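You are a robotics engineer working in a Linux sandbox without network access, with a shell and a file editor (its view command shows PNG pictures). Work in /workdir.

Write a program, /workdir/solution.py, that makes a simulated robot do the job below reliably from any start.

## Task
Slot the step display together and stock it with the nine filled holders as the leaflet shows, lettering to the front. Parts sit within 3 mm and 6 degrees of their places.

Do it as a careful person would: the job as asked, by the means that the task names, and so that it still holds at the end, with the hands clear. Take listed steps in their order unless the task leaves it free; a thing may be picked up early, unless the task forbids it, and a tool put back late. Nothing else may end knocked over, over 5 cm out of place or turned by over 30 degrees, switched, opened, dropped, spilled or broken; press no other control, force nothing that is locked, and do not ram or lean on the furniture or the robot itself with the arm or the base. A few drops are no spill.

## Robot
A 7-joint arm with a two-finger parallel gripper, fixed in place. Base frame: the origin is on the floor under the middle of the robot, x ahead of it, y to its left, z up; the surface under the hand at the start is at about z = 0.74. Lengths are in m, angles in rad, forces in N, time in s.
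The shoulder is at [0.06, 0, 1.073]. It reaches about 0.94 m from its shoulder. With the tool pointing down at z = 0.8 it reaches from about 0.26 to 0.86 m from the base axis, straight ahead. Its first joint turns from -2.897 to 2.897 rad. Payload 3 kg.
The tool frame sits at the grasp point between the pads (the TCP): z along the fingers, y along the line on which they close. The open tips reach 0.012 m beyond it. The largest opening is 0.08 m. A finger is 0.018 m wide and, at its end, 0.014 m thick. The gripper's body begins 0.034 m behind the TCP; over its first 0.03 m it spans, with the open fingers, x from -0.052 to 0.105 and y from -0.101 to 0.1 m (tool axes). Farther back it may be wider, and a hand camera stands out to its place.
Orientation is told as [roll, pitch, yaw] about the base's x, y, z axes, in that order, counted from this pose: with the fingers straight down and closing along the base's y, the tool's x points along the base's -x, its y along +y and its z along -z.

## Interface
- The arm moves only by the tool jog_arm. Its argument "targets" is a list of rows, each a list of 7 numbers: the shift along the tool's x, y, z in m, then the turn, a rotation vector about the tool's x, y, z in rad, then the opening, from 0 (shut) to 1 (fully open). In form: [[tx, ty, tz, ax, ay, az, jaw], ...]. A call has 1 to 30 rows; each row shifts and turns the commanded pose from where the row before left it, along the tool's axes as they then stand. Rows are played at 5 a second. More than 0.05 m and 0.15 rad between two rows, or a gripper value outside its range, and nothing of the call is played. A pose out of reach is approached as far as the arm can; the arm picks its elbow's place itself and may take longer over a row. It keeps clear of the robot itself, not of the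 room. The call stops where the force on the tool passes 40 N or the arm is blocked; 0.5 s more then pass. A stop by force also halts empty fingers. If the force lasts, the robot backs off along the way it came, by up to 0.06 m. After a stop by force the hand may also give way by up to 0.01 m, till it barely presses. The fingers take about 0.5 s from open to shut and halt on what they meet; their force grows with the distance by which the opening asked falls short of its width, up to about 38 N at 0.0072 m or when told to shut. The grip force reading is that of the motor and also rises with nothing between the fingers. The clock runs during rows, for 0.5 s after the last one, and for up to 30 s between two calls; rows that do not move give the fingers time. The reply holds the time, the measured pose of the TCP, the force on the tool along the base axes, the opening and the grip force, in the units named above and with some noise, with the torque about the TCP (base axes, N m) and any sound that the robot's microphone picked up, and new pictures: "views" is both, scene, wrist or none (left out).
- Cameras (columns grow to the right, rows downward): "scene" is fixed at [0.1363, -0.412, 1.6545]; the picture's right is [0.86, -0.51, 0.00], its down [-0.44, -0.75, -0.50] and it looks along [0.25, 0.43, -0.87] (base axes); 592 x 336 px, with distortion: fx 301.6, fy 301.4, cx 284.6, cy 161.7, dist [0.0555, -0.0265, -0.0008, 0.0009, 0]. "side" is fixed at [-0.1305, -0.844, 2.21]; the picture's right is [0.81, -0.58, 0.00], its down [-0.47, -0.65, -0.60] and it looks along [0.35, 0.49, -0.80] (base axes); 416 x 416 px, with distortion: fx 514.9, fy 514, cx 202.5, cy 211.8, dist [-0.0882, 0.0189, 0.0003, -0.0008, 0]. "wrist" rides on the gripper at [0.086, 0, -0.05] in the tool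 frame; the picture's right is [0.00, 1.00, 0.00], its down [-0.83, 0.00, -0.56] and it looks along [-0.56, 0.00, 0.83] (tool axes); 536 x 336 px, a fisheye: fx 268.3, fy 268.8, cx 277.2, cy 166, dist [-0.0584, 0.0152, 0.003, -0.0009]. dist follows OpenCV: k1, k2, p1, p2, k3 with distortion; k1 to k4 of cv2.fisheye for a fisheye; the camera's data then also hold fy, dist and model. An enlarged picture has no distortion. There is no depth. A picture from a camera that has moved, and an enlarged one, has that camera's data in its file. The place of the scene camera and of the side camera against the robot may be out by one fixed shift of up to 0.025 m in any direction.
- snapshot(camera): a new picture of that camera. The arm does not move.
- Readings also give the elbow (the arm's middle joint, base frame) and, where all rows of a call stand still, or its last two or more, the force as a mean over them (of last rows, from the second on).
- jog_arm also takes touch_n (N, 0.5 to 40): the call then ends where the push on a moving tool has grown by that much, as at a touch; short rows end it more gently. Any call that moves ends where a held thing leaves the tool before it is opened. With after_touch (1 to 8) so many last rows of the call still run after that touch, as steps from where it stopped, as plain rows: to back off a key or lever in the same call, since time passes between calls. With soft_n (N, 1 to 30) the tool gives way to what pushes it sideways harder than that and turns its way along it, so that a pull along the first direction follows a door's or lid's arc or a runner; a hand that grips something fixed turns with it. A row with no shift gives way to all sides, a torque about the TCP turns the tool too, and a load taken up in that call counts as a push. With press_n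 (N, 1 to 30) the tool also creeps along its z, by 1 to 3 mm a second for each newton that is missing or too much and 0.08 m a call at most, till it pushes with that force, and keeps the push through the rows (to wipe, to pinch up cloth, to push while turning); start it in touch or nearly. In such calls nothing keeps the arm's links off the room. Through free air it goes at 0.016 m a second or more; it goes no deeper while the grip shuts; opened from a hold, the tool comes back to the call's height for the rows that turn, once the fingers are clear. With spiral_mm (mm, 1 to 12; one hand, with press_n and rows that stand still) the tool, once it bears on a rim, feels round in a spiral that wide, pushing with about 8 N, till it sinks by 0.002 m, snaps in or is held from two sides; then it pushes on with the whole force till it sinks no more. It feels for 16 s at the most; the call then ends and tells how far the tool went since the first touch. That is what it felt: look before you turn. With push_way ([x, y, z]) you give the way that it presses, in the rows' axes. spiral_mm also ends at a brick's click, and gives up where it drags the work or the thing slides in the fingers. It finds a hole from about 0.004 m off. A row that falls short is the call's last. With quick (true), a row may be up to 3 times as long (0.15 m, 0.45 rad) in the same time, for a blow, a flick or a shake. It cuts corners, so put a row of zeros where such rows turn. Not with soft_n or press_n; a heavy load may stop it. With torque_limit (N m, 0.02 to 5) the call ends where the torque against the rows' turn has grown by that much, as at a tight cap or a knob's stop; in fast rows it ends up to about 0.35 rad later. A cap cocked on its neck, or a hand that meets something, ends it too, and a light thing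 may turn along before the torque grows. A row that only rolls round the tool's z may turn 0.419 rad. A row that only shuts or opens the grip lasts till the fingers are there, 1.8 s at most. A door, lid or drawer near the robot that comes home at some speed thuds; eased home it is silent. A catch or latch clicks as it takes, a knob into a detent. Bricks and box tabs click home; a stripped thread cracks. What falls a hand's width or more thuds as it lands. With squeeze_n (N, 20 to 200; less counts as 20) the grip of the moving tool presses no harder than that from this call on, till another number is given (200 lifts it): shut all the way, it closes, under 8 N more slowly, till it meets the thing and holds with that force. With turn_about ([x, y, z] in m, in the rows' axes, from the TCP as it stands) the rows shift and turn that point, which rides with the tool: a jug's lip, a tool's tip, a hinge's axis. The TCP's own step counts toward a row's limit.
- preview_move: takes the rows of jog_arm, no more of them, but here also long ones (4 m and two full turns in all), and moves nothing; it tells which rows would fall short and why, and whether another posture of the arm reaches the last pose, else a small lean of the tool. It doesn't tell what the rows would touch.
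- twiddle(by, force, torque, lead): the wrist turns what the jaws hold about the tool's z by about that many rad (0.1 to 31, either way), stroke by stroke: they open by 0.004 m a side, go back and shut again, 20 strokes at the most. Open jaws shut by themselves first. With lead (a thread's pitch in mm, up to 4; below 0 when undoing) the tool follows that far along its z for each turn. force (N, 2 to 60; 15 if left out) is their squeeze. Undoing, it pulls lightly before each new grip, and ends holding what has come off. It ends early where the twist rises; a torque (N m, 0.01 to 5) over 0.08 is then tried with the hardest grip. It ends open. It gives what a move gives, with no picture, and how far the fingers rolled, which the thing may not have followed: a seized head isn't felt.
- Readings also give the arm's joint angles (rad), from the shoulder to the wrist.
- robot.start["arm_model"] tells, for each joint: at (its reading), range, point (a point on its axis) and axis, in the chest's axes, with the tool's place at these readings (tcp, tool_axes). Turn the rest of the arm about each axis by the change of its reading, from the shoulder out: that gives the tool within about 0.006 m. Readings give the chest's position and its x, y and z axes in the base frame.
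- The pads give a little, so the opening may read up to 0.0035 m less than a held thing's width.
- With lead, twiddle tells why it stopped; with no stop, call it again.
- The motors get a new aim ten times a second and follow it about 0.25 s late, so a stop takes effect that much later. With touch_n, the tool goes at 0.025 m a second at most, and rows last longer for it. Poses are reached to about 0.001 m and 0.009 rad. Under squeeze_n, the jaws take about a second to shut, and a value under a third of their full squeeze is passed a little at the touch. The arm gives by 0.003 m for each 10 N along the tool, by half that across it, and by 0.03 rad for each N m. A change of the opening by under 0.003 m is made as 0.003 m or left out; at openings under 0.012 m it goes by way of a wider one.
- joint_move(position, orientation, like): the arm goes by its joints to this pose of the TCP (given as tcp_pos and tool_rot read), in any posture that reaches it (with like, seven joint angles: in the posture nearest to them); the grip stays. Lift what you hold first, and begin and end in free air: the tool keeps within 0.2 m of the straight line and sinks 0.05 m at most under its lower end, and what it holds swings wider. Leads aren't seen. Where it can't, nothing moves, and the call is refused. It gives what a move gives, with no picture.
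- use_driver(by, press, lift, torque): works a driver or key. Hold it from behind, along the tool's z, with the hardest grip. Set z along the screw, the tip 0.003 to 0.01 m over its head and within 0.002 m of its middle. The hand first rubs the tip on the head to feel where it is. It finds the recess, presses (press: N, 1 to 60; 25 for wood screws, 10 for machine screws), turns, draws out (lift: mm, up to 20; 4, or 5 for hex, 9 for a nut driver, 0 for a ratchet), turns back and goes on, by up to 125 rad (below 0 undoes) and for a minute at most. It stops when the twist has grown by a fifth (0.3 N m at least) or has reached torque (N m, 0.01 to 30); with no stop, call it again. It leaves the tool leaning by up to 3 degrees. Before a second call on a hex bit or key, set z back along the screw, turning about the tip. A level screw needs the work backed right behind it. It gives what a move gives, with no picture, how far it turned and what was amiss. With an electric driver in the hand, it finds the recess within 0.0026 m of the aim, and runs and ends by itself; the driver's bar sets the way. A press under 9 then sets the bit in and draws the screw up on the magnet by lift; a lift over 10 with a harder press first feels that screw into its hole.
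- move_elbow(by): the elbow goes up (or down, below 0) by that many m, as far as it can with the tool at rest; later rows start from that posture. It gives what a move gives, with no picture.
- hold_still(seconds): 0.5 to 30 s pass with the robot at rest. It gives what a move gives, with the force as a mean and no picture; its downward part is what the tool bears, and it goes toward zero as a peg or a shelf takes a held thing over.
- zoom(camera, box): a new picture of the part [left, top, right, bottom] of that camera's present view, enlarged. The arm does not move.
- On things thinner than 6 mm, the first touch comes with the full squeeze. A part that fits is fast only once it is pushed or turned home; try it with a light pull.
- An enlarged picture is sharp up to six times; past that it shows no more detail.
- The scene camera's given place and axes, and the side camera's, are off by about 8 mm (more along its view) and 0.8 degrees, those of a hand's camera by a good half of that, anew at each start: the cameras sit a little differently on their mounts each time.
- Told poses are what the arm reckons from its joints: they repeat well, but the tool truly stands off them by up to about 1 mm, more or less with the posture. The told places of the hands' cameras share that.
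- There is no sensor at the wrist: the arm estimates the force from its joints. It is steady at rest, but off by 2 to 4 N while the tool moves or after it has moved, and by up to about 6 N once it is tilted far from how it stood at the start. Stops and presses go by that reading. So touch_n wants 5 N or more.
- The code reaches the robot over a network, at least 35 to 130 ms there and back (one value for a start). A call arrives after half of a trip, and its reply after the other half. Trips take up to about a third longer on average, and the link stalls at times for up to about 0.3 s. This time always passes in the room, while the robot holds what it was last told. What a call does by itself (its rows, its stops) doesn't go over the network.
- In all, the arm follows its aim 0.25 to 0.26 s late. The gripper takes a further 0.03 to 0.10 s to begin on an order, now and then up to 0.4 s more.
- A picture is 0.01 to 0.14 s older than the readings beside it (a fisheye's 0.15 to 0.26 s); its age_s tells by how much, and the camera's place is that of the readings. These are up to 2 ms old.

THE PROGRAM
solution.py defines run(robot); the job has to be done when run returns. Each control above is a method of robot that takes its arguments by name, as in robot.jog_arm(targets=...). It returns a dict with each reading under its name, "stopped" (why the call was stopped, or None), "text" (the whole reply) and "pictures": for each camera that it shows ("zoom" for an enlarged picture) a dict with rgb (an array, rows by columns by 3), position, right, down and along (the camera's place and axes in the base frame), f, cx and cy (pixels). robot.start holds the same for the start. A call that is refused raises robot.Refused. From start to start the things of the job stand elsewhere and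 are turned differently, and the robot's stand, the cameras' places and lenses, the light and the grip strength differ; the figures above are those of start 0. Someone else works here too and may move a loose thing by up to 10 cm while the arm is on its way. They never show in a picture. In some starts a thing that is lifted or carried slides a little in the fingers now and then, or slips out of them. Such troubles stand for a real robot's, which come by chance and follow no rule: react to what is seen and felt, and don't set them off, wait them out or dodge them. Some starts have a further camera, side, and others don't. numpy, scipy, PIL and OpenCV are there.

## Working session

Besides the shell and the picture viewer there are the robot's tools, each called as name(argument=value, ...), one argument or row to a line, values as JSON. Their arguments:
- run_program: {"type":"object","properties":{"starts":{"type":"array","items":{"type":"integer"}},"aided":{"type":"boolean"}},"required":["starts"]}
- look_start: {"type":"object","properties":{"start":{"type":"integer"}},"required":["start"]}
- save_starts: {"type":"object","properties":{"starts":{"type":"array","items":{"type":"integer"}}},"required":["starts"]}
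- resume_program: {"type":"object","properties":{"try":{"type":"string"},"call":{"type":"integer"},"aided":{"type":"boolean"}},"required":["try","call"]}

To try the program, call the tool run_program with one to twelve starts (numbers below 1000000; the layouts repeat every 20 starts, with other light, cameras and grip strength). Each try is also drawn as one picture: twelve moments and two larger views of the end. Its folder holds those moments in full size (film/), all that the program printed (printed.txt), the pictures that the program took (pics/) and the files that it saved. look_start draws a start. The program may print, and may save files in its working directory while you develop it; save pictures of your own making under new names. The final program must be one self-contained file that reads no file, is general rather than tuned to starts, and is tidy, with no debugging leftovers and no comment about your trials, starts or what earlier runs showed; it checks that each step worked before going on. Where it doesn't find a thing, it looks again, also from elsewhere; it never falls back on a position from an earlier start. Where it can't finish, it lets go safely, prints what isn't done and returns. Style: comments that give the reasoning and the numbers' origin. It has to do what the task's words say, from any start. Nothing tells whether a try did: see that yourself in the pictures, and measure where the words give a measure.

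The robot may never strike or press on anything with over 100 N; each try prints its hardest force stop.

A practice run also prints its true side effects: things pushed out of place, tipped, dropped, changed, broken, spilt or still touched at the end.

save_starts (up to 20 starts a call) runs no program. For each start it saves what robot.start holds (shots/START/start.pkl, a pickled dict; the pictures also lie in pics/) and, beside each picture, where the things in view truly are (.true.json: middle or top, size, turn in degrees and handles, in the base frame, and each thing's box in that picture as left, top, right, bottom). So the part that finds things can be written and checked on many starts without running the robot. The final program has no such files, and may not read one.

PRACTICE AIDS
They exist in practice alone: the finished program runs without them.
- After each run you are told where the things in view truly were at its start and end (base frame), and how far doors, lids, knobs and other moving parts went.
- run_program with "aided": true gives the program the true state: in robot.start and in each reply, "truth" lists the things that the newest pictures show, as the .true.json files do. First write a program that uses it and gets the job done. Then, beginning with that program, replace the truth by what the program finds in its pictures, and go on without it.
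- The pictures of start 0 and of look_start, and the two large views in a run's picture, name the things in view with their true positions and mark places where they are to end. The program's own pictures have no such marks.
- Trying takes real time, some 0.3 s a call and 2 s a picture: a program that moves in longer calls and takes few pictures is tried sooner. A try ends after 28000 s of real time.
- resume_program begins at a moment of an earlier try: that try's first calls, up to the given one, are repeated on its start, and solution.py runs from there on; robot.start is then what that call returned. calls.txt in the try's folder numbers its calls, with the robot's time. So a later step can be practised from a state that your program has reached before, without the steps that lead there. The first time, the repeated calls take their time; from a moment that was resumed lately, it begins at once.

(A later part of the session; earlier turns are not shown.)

```bash
cd /workdir && ls && wc -l src/*.py solution.py && cat src/g_job.py
```

```text
__pycache__
dev
pics
runs
shots
solution.py
src
start0
    64 src/a_basics.py
   189 src/b_shapes.py
    50 src/c_camera.py
   300 src/d_vision.py
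   184 src/e_arm.py
   210 src/f_bench.py
   331 src/g_job.py
  1373 solution.py
  2701 total
# --------------------------------------------------------------------- job


class Seat:
    """A place in the display, in the base's frame, and what belongs there."""

    def __init__(self, name, shape, colour, position):
        self.name, self.shape, self.colour, self.pose = name, shape, colour, pose(position)


def leaflet_steps():
    """The leaflet's steps after the first, which is the base as it lies."""
    tiers = list(zip(("front", "middle", "back"), STEP_X, STEP_Z))
    panels = [Seat(f"{side} side panel", PANEL, "plain", (0, y, 0))
              for side, y in (("right", -PANEL_Y), ("left", PANEL_Y))]
    # Rails go in from the front, so that the palm never hangs over a higher one.
    rails = [Seat(f"{tier} rail", RAIL, colour, (x + NOTCH_X, 0, z))
             for (tier, x, z), colour in zip(tiers, ("green", "plain", "plain"))]
    # Shelves go on from the back, which leaves the panels in the camera's view.
    shelves = [Seat(f"{tier} shelf", SHELF, "plain", (x, 0, z + SHELF_THICKNESS)) for tier, x, z in tiers[::-1]]
    rows = [[Seat(f"{colour} holder ({tier} {side})", HOLDER, colour, (x, y, z + SHELF_THICKNESS - POCKET_DEPTH))
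             for side, y in zip(("right", "centre", "left"), POCKET_Y)]
            for (tier, x, z), colour in zip(tiers[::-1], ("yellow", "blue", "pink"))]
    return [panels, rails, shelves, *rows]


class Handling:
    """How a kind of part is gripped and put in.

    grasps are tool poses in its frame, width is what the fingers close on
    and opening what they let go to. It goes in by depth, aimed within the
    tolerance, and at each of the offsets in turn where it doesn't go.
    """

    def __init__(self, grasps, width, opening, depth, tolerance, offsets):
        self.grasps, self.width, self.opening = grasps, width, opening
        self.depth, self.tolerance, self.offsets = depth, tolerance, offsets


QUARTER = np.pi / 2
ACROSS = [(0, y) for y in (0, 0, 0.3, -0.3, 0, 0.55, -0.55, 0.2, -0.2, 0.8, -0.8)]
AROUND = [(0, 0)] * 2 + [(size * x, size * y) for size in (0.7, 1.4)
                         for x, y in ((0, 1), (0, -1), (1, 0), (-1, 0))]
HANDLING = {
    PANEL: Handling([tool_pose((56, 0, 72), 0, pitch) for pitch in (0.15, 0.3, 0.0, 0.45)], 6, 20, 8,
                    (0.4, 0.13, 1.0, 0.005, 0.005, 0.0016), ACROSS),
    RAIL: Handling([tool_pose((0, -side * 25, -9), side * QUARTER, 0.25) for side in (1, -1)], 4, 14, 26,
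                   (0.3, 0.3, 1.0, 0.005, 0.006, 0.003), AROUND),
    SHELF: Handling([tool_pose((0, 0, 7.3), 0)], 63, 75, 8.5,
                    (0.35, 0.15, 1.0, 0.005, 0.008, 0.003), ACROSS),
    HOLDER: Handling([tool_pose((HEADER_X, 0, 112.5), side * QUARTER) for side in (1, -1)], 1, 9, POCKET_DEPTH,
                     (0.3, 0.3, 1.0, 0.008, 0.008, 0.007), AROUND),
}
RACK_DEPTH = 14.0       # the racks that the panels and rails come in are lower than this


class Job(Bench):
    def __init__(self, robot):
        super().__init__(robot)
        self.steps = leaflet_steps()
        self.origin = None      # where the held part was taken from

    def free_seats(self):
        """For each of the leaflet's unfinished steps, the seats still to fill."""
        filled = [part.seat for part in self.seated]
        return [seats for step in self.steps if (seats := [seat for seat in step if seat not in filled])]

    def grasps(self, part, place, obstacles=()):
        """The ways to take a part and bring it to a place, easiest first."""
        handling = HANDLING[part.shape]

        def effort(grasp):
            return max(strain(raised(frame @ grasp, lift)) for frame in (part.pose, place) for lift in (0, 60))

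        return [grasp for grasp in sorted(handling.grasps, key=effort) if effort(grasp) < 1
                and hand_fits(part.pose @ grasp, handling.opening, [*self.without(part), *obstacles], 2)]

    def choose(self, seats):
        """A loose part for one of the seats, its grasp and that seat."""
        shape = seats[0].shape
        parts = [part for part in self.loose if part.shape is shape and part.colour == seats[0].colour]
        # The nearest go first and so make room; but the right slot is the
        # easier to reach, so it gets the panel that is harder to.
        parts.sort(key=lambda part: norm(part.middle - self.base.middle), reverse=shape is PANEL)
        parts.sort(key=lambda part: not overlapping(part, self.base))
        for part in parts:
            for grasp in self.grasps(part, self.base.pose @ seats[0].pose):
                # A row of holders fills towards the camera, which so sees the free pocket.
                return part, grasp, seats[-1 if shape is HOLDER and (grasp @ MOUNT)[1, 3] < 0 else 0]
        raise Setback(f"no part for the {seats[0].name} is in sight and in reach")

    def pick(self, part, grasp):
        arm, handling = self.arm, HANDLING[part.shape]
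        arm.opening = max(handling.opening, 14)
        clear = part.shape.corners[:, 2].max() - grasp[2, 3] + 20
        above = raised(part.pose @ grasp, clear + 10)
        self.travel(above)
        self.lower(above)
        picture = arm.look(part.corners)
        found = locate(part, [picture], self.parts, (6, 6, 0, 0, 0, 0.08), RESTING)
        note(" pick", found.support, difference(part.pose, found.pose) * U)  #D
        if found.support < SEEN:
            raise Setback(f"the {part.shape.name} isn't where it was seen")
        part.pose = found.pose
        if part.shape is HOLDER and read_holder(part, [picture], self.parts)[0] != part.colour:
            note("!! colour", part.colour, read_holder(part, [picture], self.parts))  #D
        arm.align(raised(part.pose @ grasp, clear), (0.8, 0.5, 2, 0.01, 0.01, 0.007))
        arm.rise((part.pose @ grasp - arm.tool)[2, 3], step=4, touch_n=TOUCH_N)
        note(" down", difference(arm.tool, part.pose @ grasp) * U, arm.reply["force"])  #D
        if (arm.tool - part.pose @ grasp)[2, 3] > 2:
            raise Setback(f"the fingers don't get round the {part.shape.name}")
        arm.set_opening(0)
        note(" shut", arm.gap, arm.reply["finger_force"], arm.reply["force"])  #D
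        self.held, self.grip, self.origin = part, inverse(arm.tool) @ part.pose, part.pose
        try:
            self.measure_grip(arm.look(part.corners, margin=25))
        except Setback:
            self.let_go()
            raise
        arm.rise(RACK_DEPTH + 6, step=8)

    def holding(self):
        return self.held is not None and self.arm.gap > 0.4 * HANDLING[self.held.shape].width

    def measure_grip(self, picture):
        """See where the held part is: it may have slid or swung between the pads."""
        shape, tool, others = self.held.shape, picture.tool, self.without(self.held)
        if not self.holding():
            raise Setback(f"the {shape.name} isn't between the fingers")

        def fit(start):
            part = refine(Part(shape, start), [picture], others, tool, start, (0.5, 0.5, 0.5, 0.005, 0.006, 0.004))
            # A slide needs better proof than none; a swing or a slide upwards still better.
            change = difference(tool, part.pose @ inverse(self.grip))
            part.support -= (min(0.015 * norm(change[[0, 2]]), 0.03) + min(2 * abs(change[4]), 0.04)
                             + 0.006 * max(-change[2], 0))
            return part

        found = unmoved = fit(tool @ self.grip)
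        searches = [(0, (30, 0, 30, 0, 0, 0))]
        searches += [(swing, (12, 0, 12, 0, 0.08, 0)) for swing in sorted(np.linspace(-0.6, 0.6, 9), key=abs)]
        for swing, span in searches:
            if swing and found is unmoved and found.support > 0.65:
                break
            rough = locate(Part(shape, tool @ pose(turn=(0, swing, 0)) @ self.grip), [picture], others,
                           span, (20, 0.5, 20, 0.005, 0.005 + span[4], 0.004), tool)
            # Along the line of sight one edge is easily taken for the next.
            sight = rough.middle - picture.pose[:3, 3]
            found = best([found, *(fit(pose(shift * sight / norm(sight)) @ rough.pose) for shift in range(-6, 7, 2))])
        note("  grip", found.support, difference(tool, found.pose @ inverse(self.grip)) * U, self.arm.gap, "" if found is unmoved else "MOVED")  #D
        if found.support < SEEN:
            raise Setback(f"the {shape.name} isn't held as it should be")
        self.held.pose, self.grip = found.pose, inverse(tool) @ found.pose

    def measure_seat(self, seat, picture):
        """The seat's pose, from the parts that it is cut into.

        Seat and held part are measured in one picture, so that the errors of
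        the arm and of the camera's mount cancel.
        """
        if seat.shape is HOLDER:
            members = [part for part in self.seated if part.shape is SHELF and part.seat.pose[0, 3] == seat.pose[0, 3]]
        else:
            members = [part for part in self.seated if part.shape is PANEL and seat.shape is not PANEL]
            members += [self.base] * (seat.shape is not SHELF)
        found = self.fit_display(members, [picture], (3, 3, 0, 0, 0, 0), (1, 1, 0.3, 0.002, 0.002, 0.003),
                                 self.base.pose @ seat.pose)
        note("  seat", found.support, difference(self.base.pose @ seat.pose, found.pose @ seat.pose) * U)  #D
        if found.support < GLIMPSED:
            raise Setback(f"the place of the {seat.name} isn't seen clearly")
        return found.pose @ seat.pose

    def look_at_load(self, points):
        """A picture of the held part and the points; it updates the grip."""
        load = transform(self.arm.tool @ self.grip, self.held.shape.corners)
        picture = self.arm.look(np.vstack([load, points]), margin=40)
        self.measure_grip(picture)
        return picture

    def sink(self, place, depth, offset):
        """One try at lowering the held part into a place. Tells whether it got there."""
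        arm = self.arm
        arm.align(place @ pose((*offset, depth + 2.5)), HANDLING[self.held.shape].tolerance, self.grip)
        arm.rise((place - arm.tool @ self.grip)[2, 3] - 0.7, step=1.5, touch_n=TOUCH_N)
        note(" sink", offset, difference(place, arm.tool @ self.grip) * U, arm.reply["force"])  #D
        if (arm.tool @ self.grip - place)[2, 3] < 2.5:
            # Caught at one end, a part would have given way in the fingers.
            self.look_at_load(place[None, :3, 3])
            proud = transform(inverse(place), self.held.corners) - self.held.shape.corners
            note("  proud", proud[:, 2].min(), proud[:, 2].max())  #D
            if proud[:, 2].max() < min(0.45 * depth + 0.5, 4):
                return True
        arm.rise((place - arm.tool @ self.grip)[2, 3] + depth + 6, step=6)
        return False

    def let_go(self):
        part, self.held = self.held, None
        # Fingers that have shut on nothing may be in a pocket, so they rise first.
        if self.arm.gap > 0.4:
            self.arm.set_opening(self.arm.gap + HANDLING[part.shape].opening - HANDLING[part.shape].width)
        self.arm.rise(45, step=15)
        return part

    def set_down(self, place):
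        """Stand the held part on the mat, or back in its rack."""
        try:
            self.travel(raised(place, RACK_DEPTH + 10) @ inverse(self.grip))
            self.look_at_load(place[None, :3, 3])
            self.lower(raised(place, RACK_DEPTH + 10) @ inverse(self.grip))
            down = any(self.sink(place, RACK_DEPTH, offset) for offset in HANDLING[self.held.shape].offsets)
        except Setback:
            down = False
        if not down and self.holding():
            self.arm.go(at_height(self.arm.tool, self.floor + 14), step=3, touch_n=TOUCH_N)
        self.let_go().pose = place

    def insert(self, seat):
        handling, nominal = HANDLING[seat.shape], self.grip
        # A panel would hide its own slot, so it is held beside it for the
        # picture. A shelf keeps off the next step, which is 1 behind it.
        hover = pose((-8 * (seat.shape is SHELF), -0.15 * seat.pose[1, 3] * (seat.shape is PANEL), handling.depth + 10))
        self.travel(self.base.pose @ seat.pose @ hover @ inverse(self.grip))
        before = self.base.pose @ inverse(self.grip)
        if not self.follow_display([self.look_at_load(self.base.corners)]):
            raise Setback("the display isn't where it was")
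        place = self.base.pose @ seat.pose
        if norm(difference(nominal, self.grip)[3:]) > 0.25:
            raise Setback(f"the {seat.shape.name} has swung in the fingers")
        if abs(difference(before, self.base.pose @ inverse(self.grip))).max() > 2:
            self.travel(place @ hover @ inverse(self.grip))
        for offset in handling.offsets:
            self.lower(place @ hover @ inverse(self.grip))
            place = self.measure_seat(seat, self.look_at_load(transform(place, seat.shape.corners)))
            if self.sink(place, handling.depth, offset):
                break
        else:
            raise Setback(f"the {seat.name} doesn't go in")
        part = self.let_go()
        part.pose, part.seat = self.base.pose @ seat.pose, seat
        self.check_seated(part, [self.arm.look(part.corners)], place)

    def check_seated(self, part, pictures, place):
        """A part that is out of its seat counts as loose again."""
        others = self.without(part)
        home = refine(Part(part.shape, place), pictures, others, place, place, (0.7, 0.7, 0.4, 0.004, 0.004, 0.01))
        found = locate(home, pictures, others, (4, 4, 8, 0, 0, 0), (3, 3, 3, 0.05, 0.05, 0.05))
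        astray = norm(found.corners - home.corners).max() > 3 and found.support > home.support + 0.1
        note(" placed", home.support, found.support, difference(place, home.pose) * U, norm(found.corners - home.corners).max())  #D
        if astray or home.support < GLIMPSED:
            note("!! not seated")  #D

    def make_way(self):
        """Move the holders that the hand couldn't get at once the display is stocked."""
        stock = [Part(HOLDER, self.base.pose @ seat.pose) for seats in self.free_seats() for seat in seats]
        for part in self.loose:
            if part.shape is not HOLDER or self.grasps(part, part.pose, stock):
                continue
            note("== make way")  #D
            shifts = sorted(itertools.product(range(-120, 121, 15), repeat=2), key=norm)
            for x, y in shifts:
                spot = Part(HOLDER, pose(part.pose[:3, 3], (0, 0, heading(self.base.pose))) @ pose((x, y, 0)))
                on_mat = (abs(transform(inverse(self.mat), spot.corners)[:, :2]) < np.divide(MAT_SIZE, 2) - 10).all()
                if ((on_mat or not (x or y)) and not any(overlapping(spot, other, 8) for other in self.without(part))
                        and any(hand_fits(spot.pose @ grasp, 14, stock) for grasp in HANDLING[HOLDER].grasps)
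                        and (grasps := self.grasps(part, spot.pose))):
                    self.pick(part, grasps[0])
                    self.set_down(spot.pose)
                    break

    def inspect(self):
        """Check from two sides that the holders still stand in their pockets."""
        target = transform(self.base.pose, (0, 0, 110))
        pictures = [self.view(target, 130, 260, heading(self.base.pose) + yaw, 0.1) for yaw in (0.9, -0.9)]
        self.follow_display(pictures)
        for part in self.seated:
            if part.shape is HOLDER:
                self.check_seated(part, pictures, part.pose)

    def take_stock(self, retry):
        if self.mat is None:
            self.find_mat()
        pictures = self.overview(retry)
        if self.base is None or not (self.follow_display(pictures) or self.seated):
            self.find_base(pictures)
        self.survey(pictures)

    def build(self):
        while steps := self.free_seats():
            if steps[0][0].shape is HOLDER:
                self.make_way()
            for board in self.loose:
                if board.colour == steps[0][0].colour == "green":
                    self.face_lettering_forward(board)
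            part, grasp, seat = self.choose(steps[0])
            note("==", seat.name, self.arm.reply["time_s"])  #D
            self.pick(part, grasp)
            self.insert(seat)
        self.inspect()

    def free_hand(self):
        """After a setback: put back what is still held, and draw back."""
        if self.holding():
            self.set_down(self.origin)
        self.held = None
        self.travel(self.arm.tool)

    def work(self):
        retry, most = 0, 0
        while retry < 6:
            try:
                if retry:
                    self.free_hand()
                self.take_stock(retry)
                self.build()
                return
            except Setback as reason:
                print("Setback:", reason)
                note("!! SETBACK", reason)  #D
                self.arm.glance()  #D
                retry, most = (1, len(self.seated)) if len(self.seated) > most else (retry + 1, most)
                if retry > 2: return  #D
        self.free_hand()


def run(robot):
    job = Job(robot)
    job.work()
    undone = [seat.name for seats in job.free_seats() for seat in seats]
    print("Not done: " + ", ".join(undone[:1]) if undone else "Done.")
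```

```bash
cd /workdir && cat src/a_basics.py src/b_shapes.py src/e_arm.py
```

```text
"""Slot the step display together and stock it, as its leaflet shows."""
import copy
import itertools

import cv2
import numpy as np
from scipy.ndimage import gaussian_filter1d, maximum_filter
from scipy.optimize import least_squares
from scipy.spatial.transform import Rotation

# ------------------------------------------------------------------ poses
# Lengths are in mm and angles in rad; a pose is a 4 x 4 matrix.


def pose(shift=(0, 0, 0), turn=(0, 0, 0)):
    result = np.eye(4)
    result[:3, :3] = Rotation.from_rotvec(turn).as_matrix()
    result[:3, 3] = shift
    return result


def inverse(frame):
    return np.linalg.inv(frame)


def transform(frame, points):
    return np.asarray(points, float) @ frame[:3, :3].T + frame[:3, 3]


def difference(first, second):
    """Shift and turn that lead from first to second, in the axes of first."""
    step = inverse(first) @ second
    return np.r_[step[:3, 3], Rotation.from_matrix(step[:3, :3]).as_rotvec()]


def nudged(frame, step):
    return frame @ pose(step[:3], step[3:])


def raised(frame, height):
    return pose((0, 0, height)) @ frame


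def at_height(frame, z):
    return raised(frame, z - frame[2, 3])


def heading(frame):
    return np.arctan2(-frame[0, 1], frame[1, 1])


def norm(vector):
    return np.linalg.norm(vector, axis=-1)


FINGERS_DOWN = np.diag([-1.0, 1.0, -1.0, 1.0])


def tool_pose(position, yaw, pitch=0.0, roll=0.0):
    """At yaw 0 the camera is on the -x side; a positive pitch lifts it."""
    turn = Rotation.from_euler("xyz", [roll, pitch, yaw]).as_rotvec()
    return pose(position, turn) @ FINGERS_DOWN


# ------------------------------------------------------------------- parts
# The kit's sizes, measured in calibrated pictures. In each part's own frame
# z is up and x points to the back of the finished display.

MAT_Z = 746.0           # the table at about 740 plus the mat; the base refines it
MAT_SIZE = (360.0, 800.0)
BASE_THICKNESS = 12.0
PANEL_Y = 93.0          # slots, rail notches and shelf slots, from the middle
STEP_X = (-56.0, 0.0, 56.0)
STEP_Z = (30.0, 58.0, 86.0)
NOTCH_X = -19.0         # a rail's notch, from the middle of its step
POCKET_Y = (-58.0, 0.0, 58.0)
POCKET_DEPTH = 4.5
SHELF_THICKNESS = 9.0
HEADER_X = 16.0         # the plane of a holder's header card
HOLDER_BODY, HOLDER_HEIGHT = 74.0, 116.0
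CHAMFER = 0.9


def box(x, y, z):
    return np.array([sorted(x), sorted(y), sorted(z)], float).T


def around(middle, width):
    return middle - width / 2, middle + width / 2


def carve(blocks, holes):
    """The boxes that are left of the blocks once the holes are cut."""
    for hole in holes:
        pieces = []
        for block in blocks:
            if (hole[0] >= block[1]).any() or (hole[1] <= block[0]).any():
                pieces.append(block)
                continue
            rest = block.copy()
            for axis, side in itertools.product(range(3), range(2)):
                if rest[0, axis] < hole[side, axis] < rest[1, axis]:
                    pieces.append(rest.copy())
                    pieces[-1][1 - side, axis] = rest[side, axis] = hole[side, axis]
        blocks = pieces
    return blocks


def box_edges(block, spacing):
    """Points along each edge of a box, clear of its corners, and their axis."""
    for axis in range(3):
        length = block[1, axis] - block[0, axis]
        if length < 3:
            continue
        others = [other for other in range(3) if other != axis]
        along = np.linspace(block[0, axis] + 1.4, block[1, axis] - 1.4,
                            max(int(length / spacing), 3))
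        for corner in set(itertools.product(*block[:, others].T)):
            points = np.empty((len(along), 3))
            points[:, axis], points[:, others] = along, corner
            yield points, axis


def outline(boxes):
    return np.vstack([points for block in boxes for points, _ in box_edges(block, 8.0)])


def inside(points, boxes, margin=0.0):
    points = points[..., None, :]
    return ((points > boxes[:, 0] - margin) & (points < boxes[:, 1] + margin)).all(axis=-1).any(axis=-1)


class Shape:
    """A solid made of boxes, with points on the edges that a camera can see.

    outward points diagonally out of the solid at each such edge. A print is
    a flat box whose outline shows. chamfered(points, axis) picks the edges
    that show as two lines.
    """

    def __init__(self, name, boxes, symmetric, prints=(), chamfered=None, spacing=3.0):
        self.name, self.boxes, self.symmetric = name, np.array(boxes), symmetric
        low, high = self.boxes[:, 0].min(axis=0), self.boxes[:, 1].max(axis=0)
        self.corners = np.array(list(itertools.product(*zip(low, high))))
        found = []
        for points, axis in (edge for block in boxes for edge in box_edges(block, spacing)):
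            diagonals = np.insert([[1, 1], [1, -1], [-1, 1], [-1, -1]], axis, 0, axis=1)
            filled = inside(points[:, None] + 0.02 * diagonals, self.boxes)
            # An inner corner belongs to two boxes, so each gives half of its points.
            hollow = points[filled.sum(axis=1) == 3][::2]
            found.append((hollow, axis, 0 * hollow))
            convex = filled.sum(axis=1) == 1
            points, outward = points[convex], -diagonals[filled[convex].argmax(axis=1)]
            if len(points) and chamfered and chamfered(points[0], axis):
                found += [(points - CHAMFER * outward * side, axis, outward)
                          for side in np.delete(np.eye(3), axis, axis=0)]
            else:
                found.append((points, axis, outward))
        found += [(points, axis, 0 * points)
                  for block in prints for points, axis in box_edges(block, spacing)]
        self.points = np.vstack([points for points, _, _ in found])
        self.tangents = np.vstack([0 * points + np.eye(3)[axis] for points, axis, _ in found])
        self.outward = np.vstack([outward for _, _, outward in found])


def joined(placed):
    """One shape from several, each given with its offset."""
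    whole = copy.copy(placed[0][0])
    for name, share in (("boxes", 1), ("points", 1), ("corners", 1), ("tangents", 0), ("outward", 0)):
        setattr(whole, name, np.concatenate([getattr(shape, name) + share * offset for shape, offset in placed]))
    return whole


def end_slots(length, z):
    return [box(around(0, length), around(y, 6.7), z) for y in (-PANEL_Y, PANEL_Y)]


def panel_shape():
    ply = around(0, 6)
    steps = list(zip(STEP_X, STEP_Z))
    blocks = [box(around(x, 56), ply, (0, z)) for x, z in steps]
    notches = [box(around(x + NOTCH_X, 4.7), ply, (z - 13, z)) for x, z in steps]
    tabs = [box(around(x, 20), ply, (z, z + 8.5)) for x, z in steps]
    tabs.append(box(around(0, 140), ply, (-8, 0)))
    # Tabs and notches have lead-ins; the steps' own corners are square.
    return Shape("side panel", carve(blocks, notches) + tabs, False, spacing=2.0,
                 chamfered=lambda point, axis: axis == 1 and abs(point[0]) not in (28, 84))


def holder_shape():
    width = around(0, 51)
    sleeve = carve([box((-16.5, 16.5), width, (0, HOLDER_BODY))],
                   [box((-15.5, 15.5), width, (0.8, HOLDER_BODY - 0.8))])
    header = box(around(HEADER_X, 1), width, (HOLDER_BODY, 100))
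    shape = Shape("holder", sleeve + [header], False, prints=HOLDER_PRINTS, spacing=2.0)
    # The header ends in a scalloped crown: it hides things but has no straight edge.
    straight = shape.points[:, 2] != 100
    for name in ("points", "tangents", "outward"):
        setattr(shape, name, getattr(shape, name)[straight])
    crown = [box(around(HEADER_X, 1), around(0, span), (100, top))
             for span, top in ((46, 105), (33, 111), (13, HOLDER_HEIGHT))]
    shape.boxes = np.vstack([shape.boxes, crown, [box((-12, 12), (-21, 21), (1, 73))]])  # the bottle
    shape.corners[shape.corners[:, 2] > 0, 2] = HOLDER_HEIGHT
    return shape


# The coloured fields on a holder's top, front and header.
HOLDER_PRINTS = [box((-12.1, 12.1), (-22, 22), (74.1, 74.1)),
                 box((-16.55, -16.55), (-22, 22), (3, 71)),
                 box((15.45, 15.45), (-22, 22), (74.1, 105.4))]
HOLDER_BACK = [box((16.55, 16.55), (-24, 24), z) for z in ((0, HOLDER_BODY), (HOLDER_BODY, 100))]
RAIL_TOP = box((-1.5, 1.5), (-90, 90), (0.1, 0.1))
# Origins: the middle of the top face, but a panel's shoulder and a holder's foot.
BASE = Shape("base", carve([box((-92, 92), (-112, 112), (-BASE_THICKNESS, 0))],
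                           end_slots(140.7, (-9, 0))), True)
RAIL = Shape("rail", carve([box((-2, 2), (-104, 104), (-26, 0))], end_slots(4, (-26, -13))), True,
             chamfered=lambda point, axis: axis == 0 and abs(point[1]) < 104)
SHELF = Shape("shelf", carve([box((-27, 27), (-106, 106), (-SHELF_THICKNESS, 0))],
                             end_slots(20.7, (-SHELF_THICKNESS, 0))
                             + [box((-17.5, 17.5), around(y, 53), (-POCKET_DEPTH, 0))
                                for y in POCKET_Y]), True)
PANEL, HOLDER = panel_shape(), holder_shape()


class Part:
    def __init__(self, shape, where, support=0.0):
        self.shape, self.pose, self.support = shape, where, support
        self.colour = None
        self.seat = None    # its place in the base's frame, once it sits there

    @property
    def corners(self):
        return transform(self.pose, self.shape.corners)

    @property
    def middle(self):
        return self.corners.mean(axis=0)


# In the tool frame: the hand camera with its stalk, and the wrist.
BEHIND_LENS = [box((-52, 105), (-25, 25), (-110, -34)), box((-60, 60), (-60, 60), (-220, -100))]


def hand_boxes(gap):
    """Finger tips, finger roots and palm in the tool frame."""
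    half = gap / 2
    fingers = [block for side in (-1, 1) for block in (
        box((-9, 9), (side * half, side * (half + 14)), (-9, 12)),
        box((-10, 10), (side * (half + 6), side * (half + 21)), (-20, -6)),
        box((-11, 11), (side * (half + 10), side * (half + 28)), (-34, -20)))]
    return np.array(fingers + [box((-22, 22), (-101, 101), (-100, -34))])


# --------------------------------------------------------------------- arm

SHOULDER = np.array([60.0, 0.0, 1073.0])
FULL_OPENING = 80.0
EASY_STRETCH = 690.0
# The hand camera's nominal mount, from the robot's data.
MOUNT = np.array([[0, -0.8271, -0.5621, 86.0],
                  [1, 0, 0, 0],
                  [0, -0.5621, 0.8271, -50.0],
                  [0, 0, 0, 1]])


class Setback(Exception):
    """A step didn't work; it can be tried again after a fresh look."""


def bearing(position):
    return np.arctan2(position[1] - SHOULDER[1], position[0] - SHOULDER[0])


def wrist_angles(tool):
    """Roll, pitch and yaw, the yaw unwound the way the last joint must take it.

    That joint allows yaws of -2.08 to 3.65 from the arm's bearing, so the
    cut lies in the middle of the sector it can't pass.
    """
    roll, pitch, yaw = Rotation.from_matrix((tool @ FINGERS_DOWN)[:3, :3]).as_euler("xyz")
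    cut = bearing(tool[:3, 3]) - 2.36
    return np.array([roll, pitch, cut + (yaw - cut) % (2 * np.pi)])


def stretch(tool):
    """Shoulder-to-wrist distance. The wrist is 207 behind the TCP and 88 aside."""
    axis = tool[:3, 2]
    line = tool[:3, 3] - 207 * axis - SHOULDER
    along = line @ axis
    return np.hypot(along, norm(line - along * axis) - 88)


def strain(tool):
    """0 for a comfortable pose, 1 at a limit of the arm.

    Upper arm and forearm add up to 719, and a straight elbow steers badly.
    """
    yaw = wrist_angles(tool)[2] - bearing(tool[:3, 3] - 207 * tool[:3, 2])
    return max(0.0, (stretch(tool) - EASY_STRETCH) / 26, (230 - stretch(tool)) / 30, (abs(yaw - 0.785) - 2.75) / 0.2)


def drawn_in(tool, limit):
    """The pose moved level towards the shoulder until the stretch is within the limit."""
    inward = -pose(turn=(0, 0, bearing(tool[:3, 3])))[:3, 0]
    for _ in range(3):
        tool = pose(inward * max(stretch(tool) - limit, 0)) @ tool
    return tool


def between(first, last, step):
    """Tool poses from after the first to the last, within a row's limits."""
    start, end = (np.r_[tool[:3, 3], wrist_angles(tool)] for tool in (first, last))
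    change = end - start
    count = int(np.ceil(max(norm(change[:3]) / step, norm(change[3:]) / 0.12, 1) - 1e-6))
    return [tool_pose(position, yaw, pitch, roll)
            for *position, roll, pitch, yaw in np.linspace(start, end, count + 1)[1:]]


class Arm:
    """Absolute moves on top of jog_arm, and pictures from the hand camera."""

    def __init__(self, robot):
        self.robot = robot
        self.camera_error = np.eye(4)
        self.shift_bias, self.turn_bias = np.zeros(3), np.zeros(3)
        self.reply = robot.hold_still(seconds=0.5)
        self.settled = True
        self.wide = self.glance()
        self.opening = self.gap

    @property
    def gap(self):
        return 1000 * self.reply["finger_gap"]

    @property
    def tool(self):
        """The measured TCP pose, made to agree with the hand camera's readings."""
        roll, pitch, yaw = self.reply["tool_rot"]
        position = 1000 * np.array(self.reply["tcp_pos"]) + self.shift_bias
        return pose(position, self.turn_bias) @ tool_pose((0, 0, 0), yaw, pitch, roll)

    def go(self, *goals, step=40.0, rest=0, **options):
        """Move through the goals, step mm a row. Tells whether it ended at an expected touch."""
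        way = [self.tool]
        for goal in goals:
            way += between(way[-1], goal, step)
        way += [way[-1]] * rest
        scale = np.array([1e-3] * 3 + [1] * 3)
        rows = [[*(difference(a, b) * scale).tolist(), min(self.opening / FULL_OPENING, 1.0)]
                for a, b in zip(way, way[1:])]
        self.settled = False
        for first in range(0, len(rows), 30):
            self.reply = self.robot.jog_arm(targets=rows[first:first + 30], **options)
            stop = self.reply["stopped"]
            if stop and "as much as was asked" in stop:
                return True
            if stop or "out of reach" in self.reply["text"]:
                raise Setback(stop.split(";")[0] if stop else "a pose is out of reach")
        return False

    def rise(self, height, **options):
        return self.go(raised(self.tool, height), **options)

    def align(self, place, tolerance, carried=np.eye(4)):
        """Bring a frame that the tool carries to a place, within a tolerance on each axis.

        The arm leaves out shifts under 1 mm and turns under 0.009 rad, but
        makes them as part of a larger move; so each correction comes down
        from above, and where the tool has to turn, with a twist and from
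        the front, where a shelf has room for that.
        """
        for attempt in range(30):
            miss = difference(self.tool @ carried, place)
            wide = abs(miss) > np.array(tolerance) * (1 + 0.05 * attempt)
            note("   align", miss * U)  #D
            if not wide.any():
                return
            # Half of a small miss is the chance of the last landing.
            shift, turn = (part * (0.5 if norm(part) < least else 1.0)
                           for part, least in ((miss[:3], 1.5), (miss[3:], 0.012)))
            turning = wide[3:].any()
            goal = self.tool @ carried @ pose(shift, turn * turning)
            detour = raised(goal @ pose((-4 * turning, 0, 0), (0, 0, 0.025 * turning)), 3)
            self.go(detour @ inverse(carried), goal @ inverse(carried), step=10, rest=1)
        raise Setback("the arm doesn't come to rest on its aim")

    def set_opening(self, opening):
        self.opening = opening
        return self.go(rest=2)

    def picture(self, shot):
        picture = Picture(shot, self.camera_error, gap=self.gap)
        picture.tool = picture.told @ inverse(MOUNT)
        measured = self.tool
        self.shift_bias += picture.tool[:3, 3] - measured[:3, 3]
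        self.turn_bias += Rotation.from_matrix(picture.tool[:3, :3] @ measured[:3, :3].T).as_rotvec()
        return picture

    def settle(self):
        """Pictures are older than the readings, so they are taken at rest."""
        for _ in range(0 if self.settled else 4):
            before, self.reply = self.tool, self.robot.hold_still(seconds=0.5)
            change = difference(before, self.tool)
            if norm(change[:3]) < 0.7 and norm(change[3:]) < 0.004:
                break
            note("   unsettled", change * U)  #D
        self.settled = True

    def glance(self):
        self.settle()
        return self.picture(self.robot.snapshot(camera="wrist")["pictures"]["wrist"])

    def look(self, points, margin=8):
        """An enlarged picture that frames the points."""
        self.settle()
        size = np.array(self.wide.rgb.shape[1::-1])
        pixels = self.wide.project(points, self.tool @ MOUNT @ self.camera_error)
        low = np.clip(pixels.min(axis=0) - margin, 0, size - 40)
        high = np.clip(pixels.max(axis=0) + margin, low + 40, size)
        box = [int(value) for value in (*low, *high)]
        return self.picture(self.robot.zoom(camera="wrist", box=box)["pictures"]["zoom"])


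def viewpoint(target, distance, yaw, pitch):
    """The tool pose that sees the target in the part of the view clear of the fingers.

    That is 0.42 rad from the tool's z. Where the arm is too short, the view
    is taken flatter, which brings the wrist in.
    """
    sight = np.array([-np.sin(0.42), 0, np.cos(0.42)])
    for change in sorted(np.arange(-1.0, 1.01, 0.05), key=abs):
        tool = tool_pose(target, yaw, pitch + change) @ pose(-MOUNT[:3, 3] - distance * sight)
        if strain(tool) < 0.35:
            return tool
    return None
```

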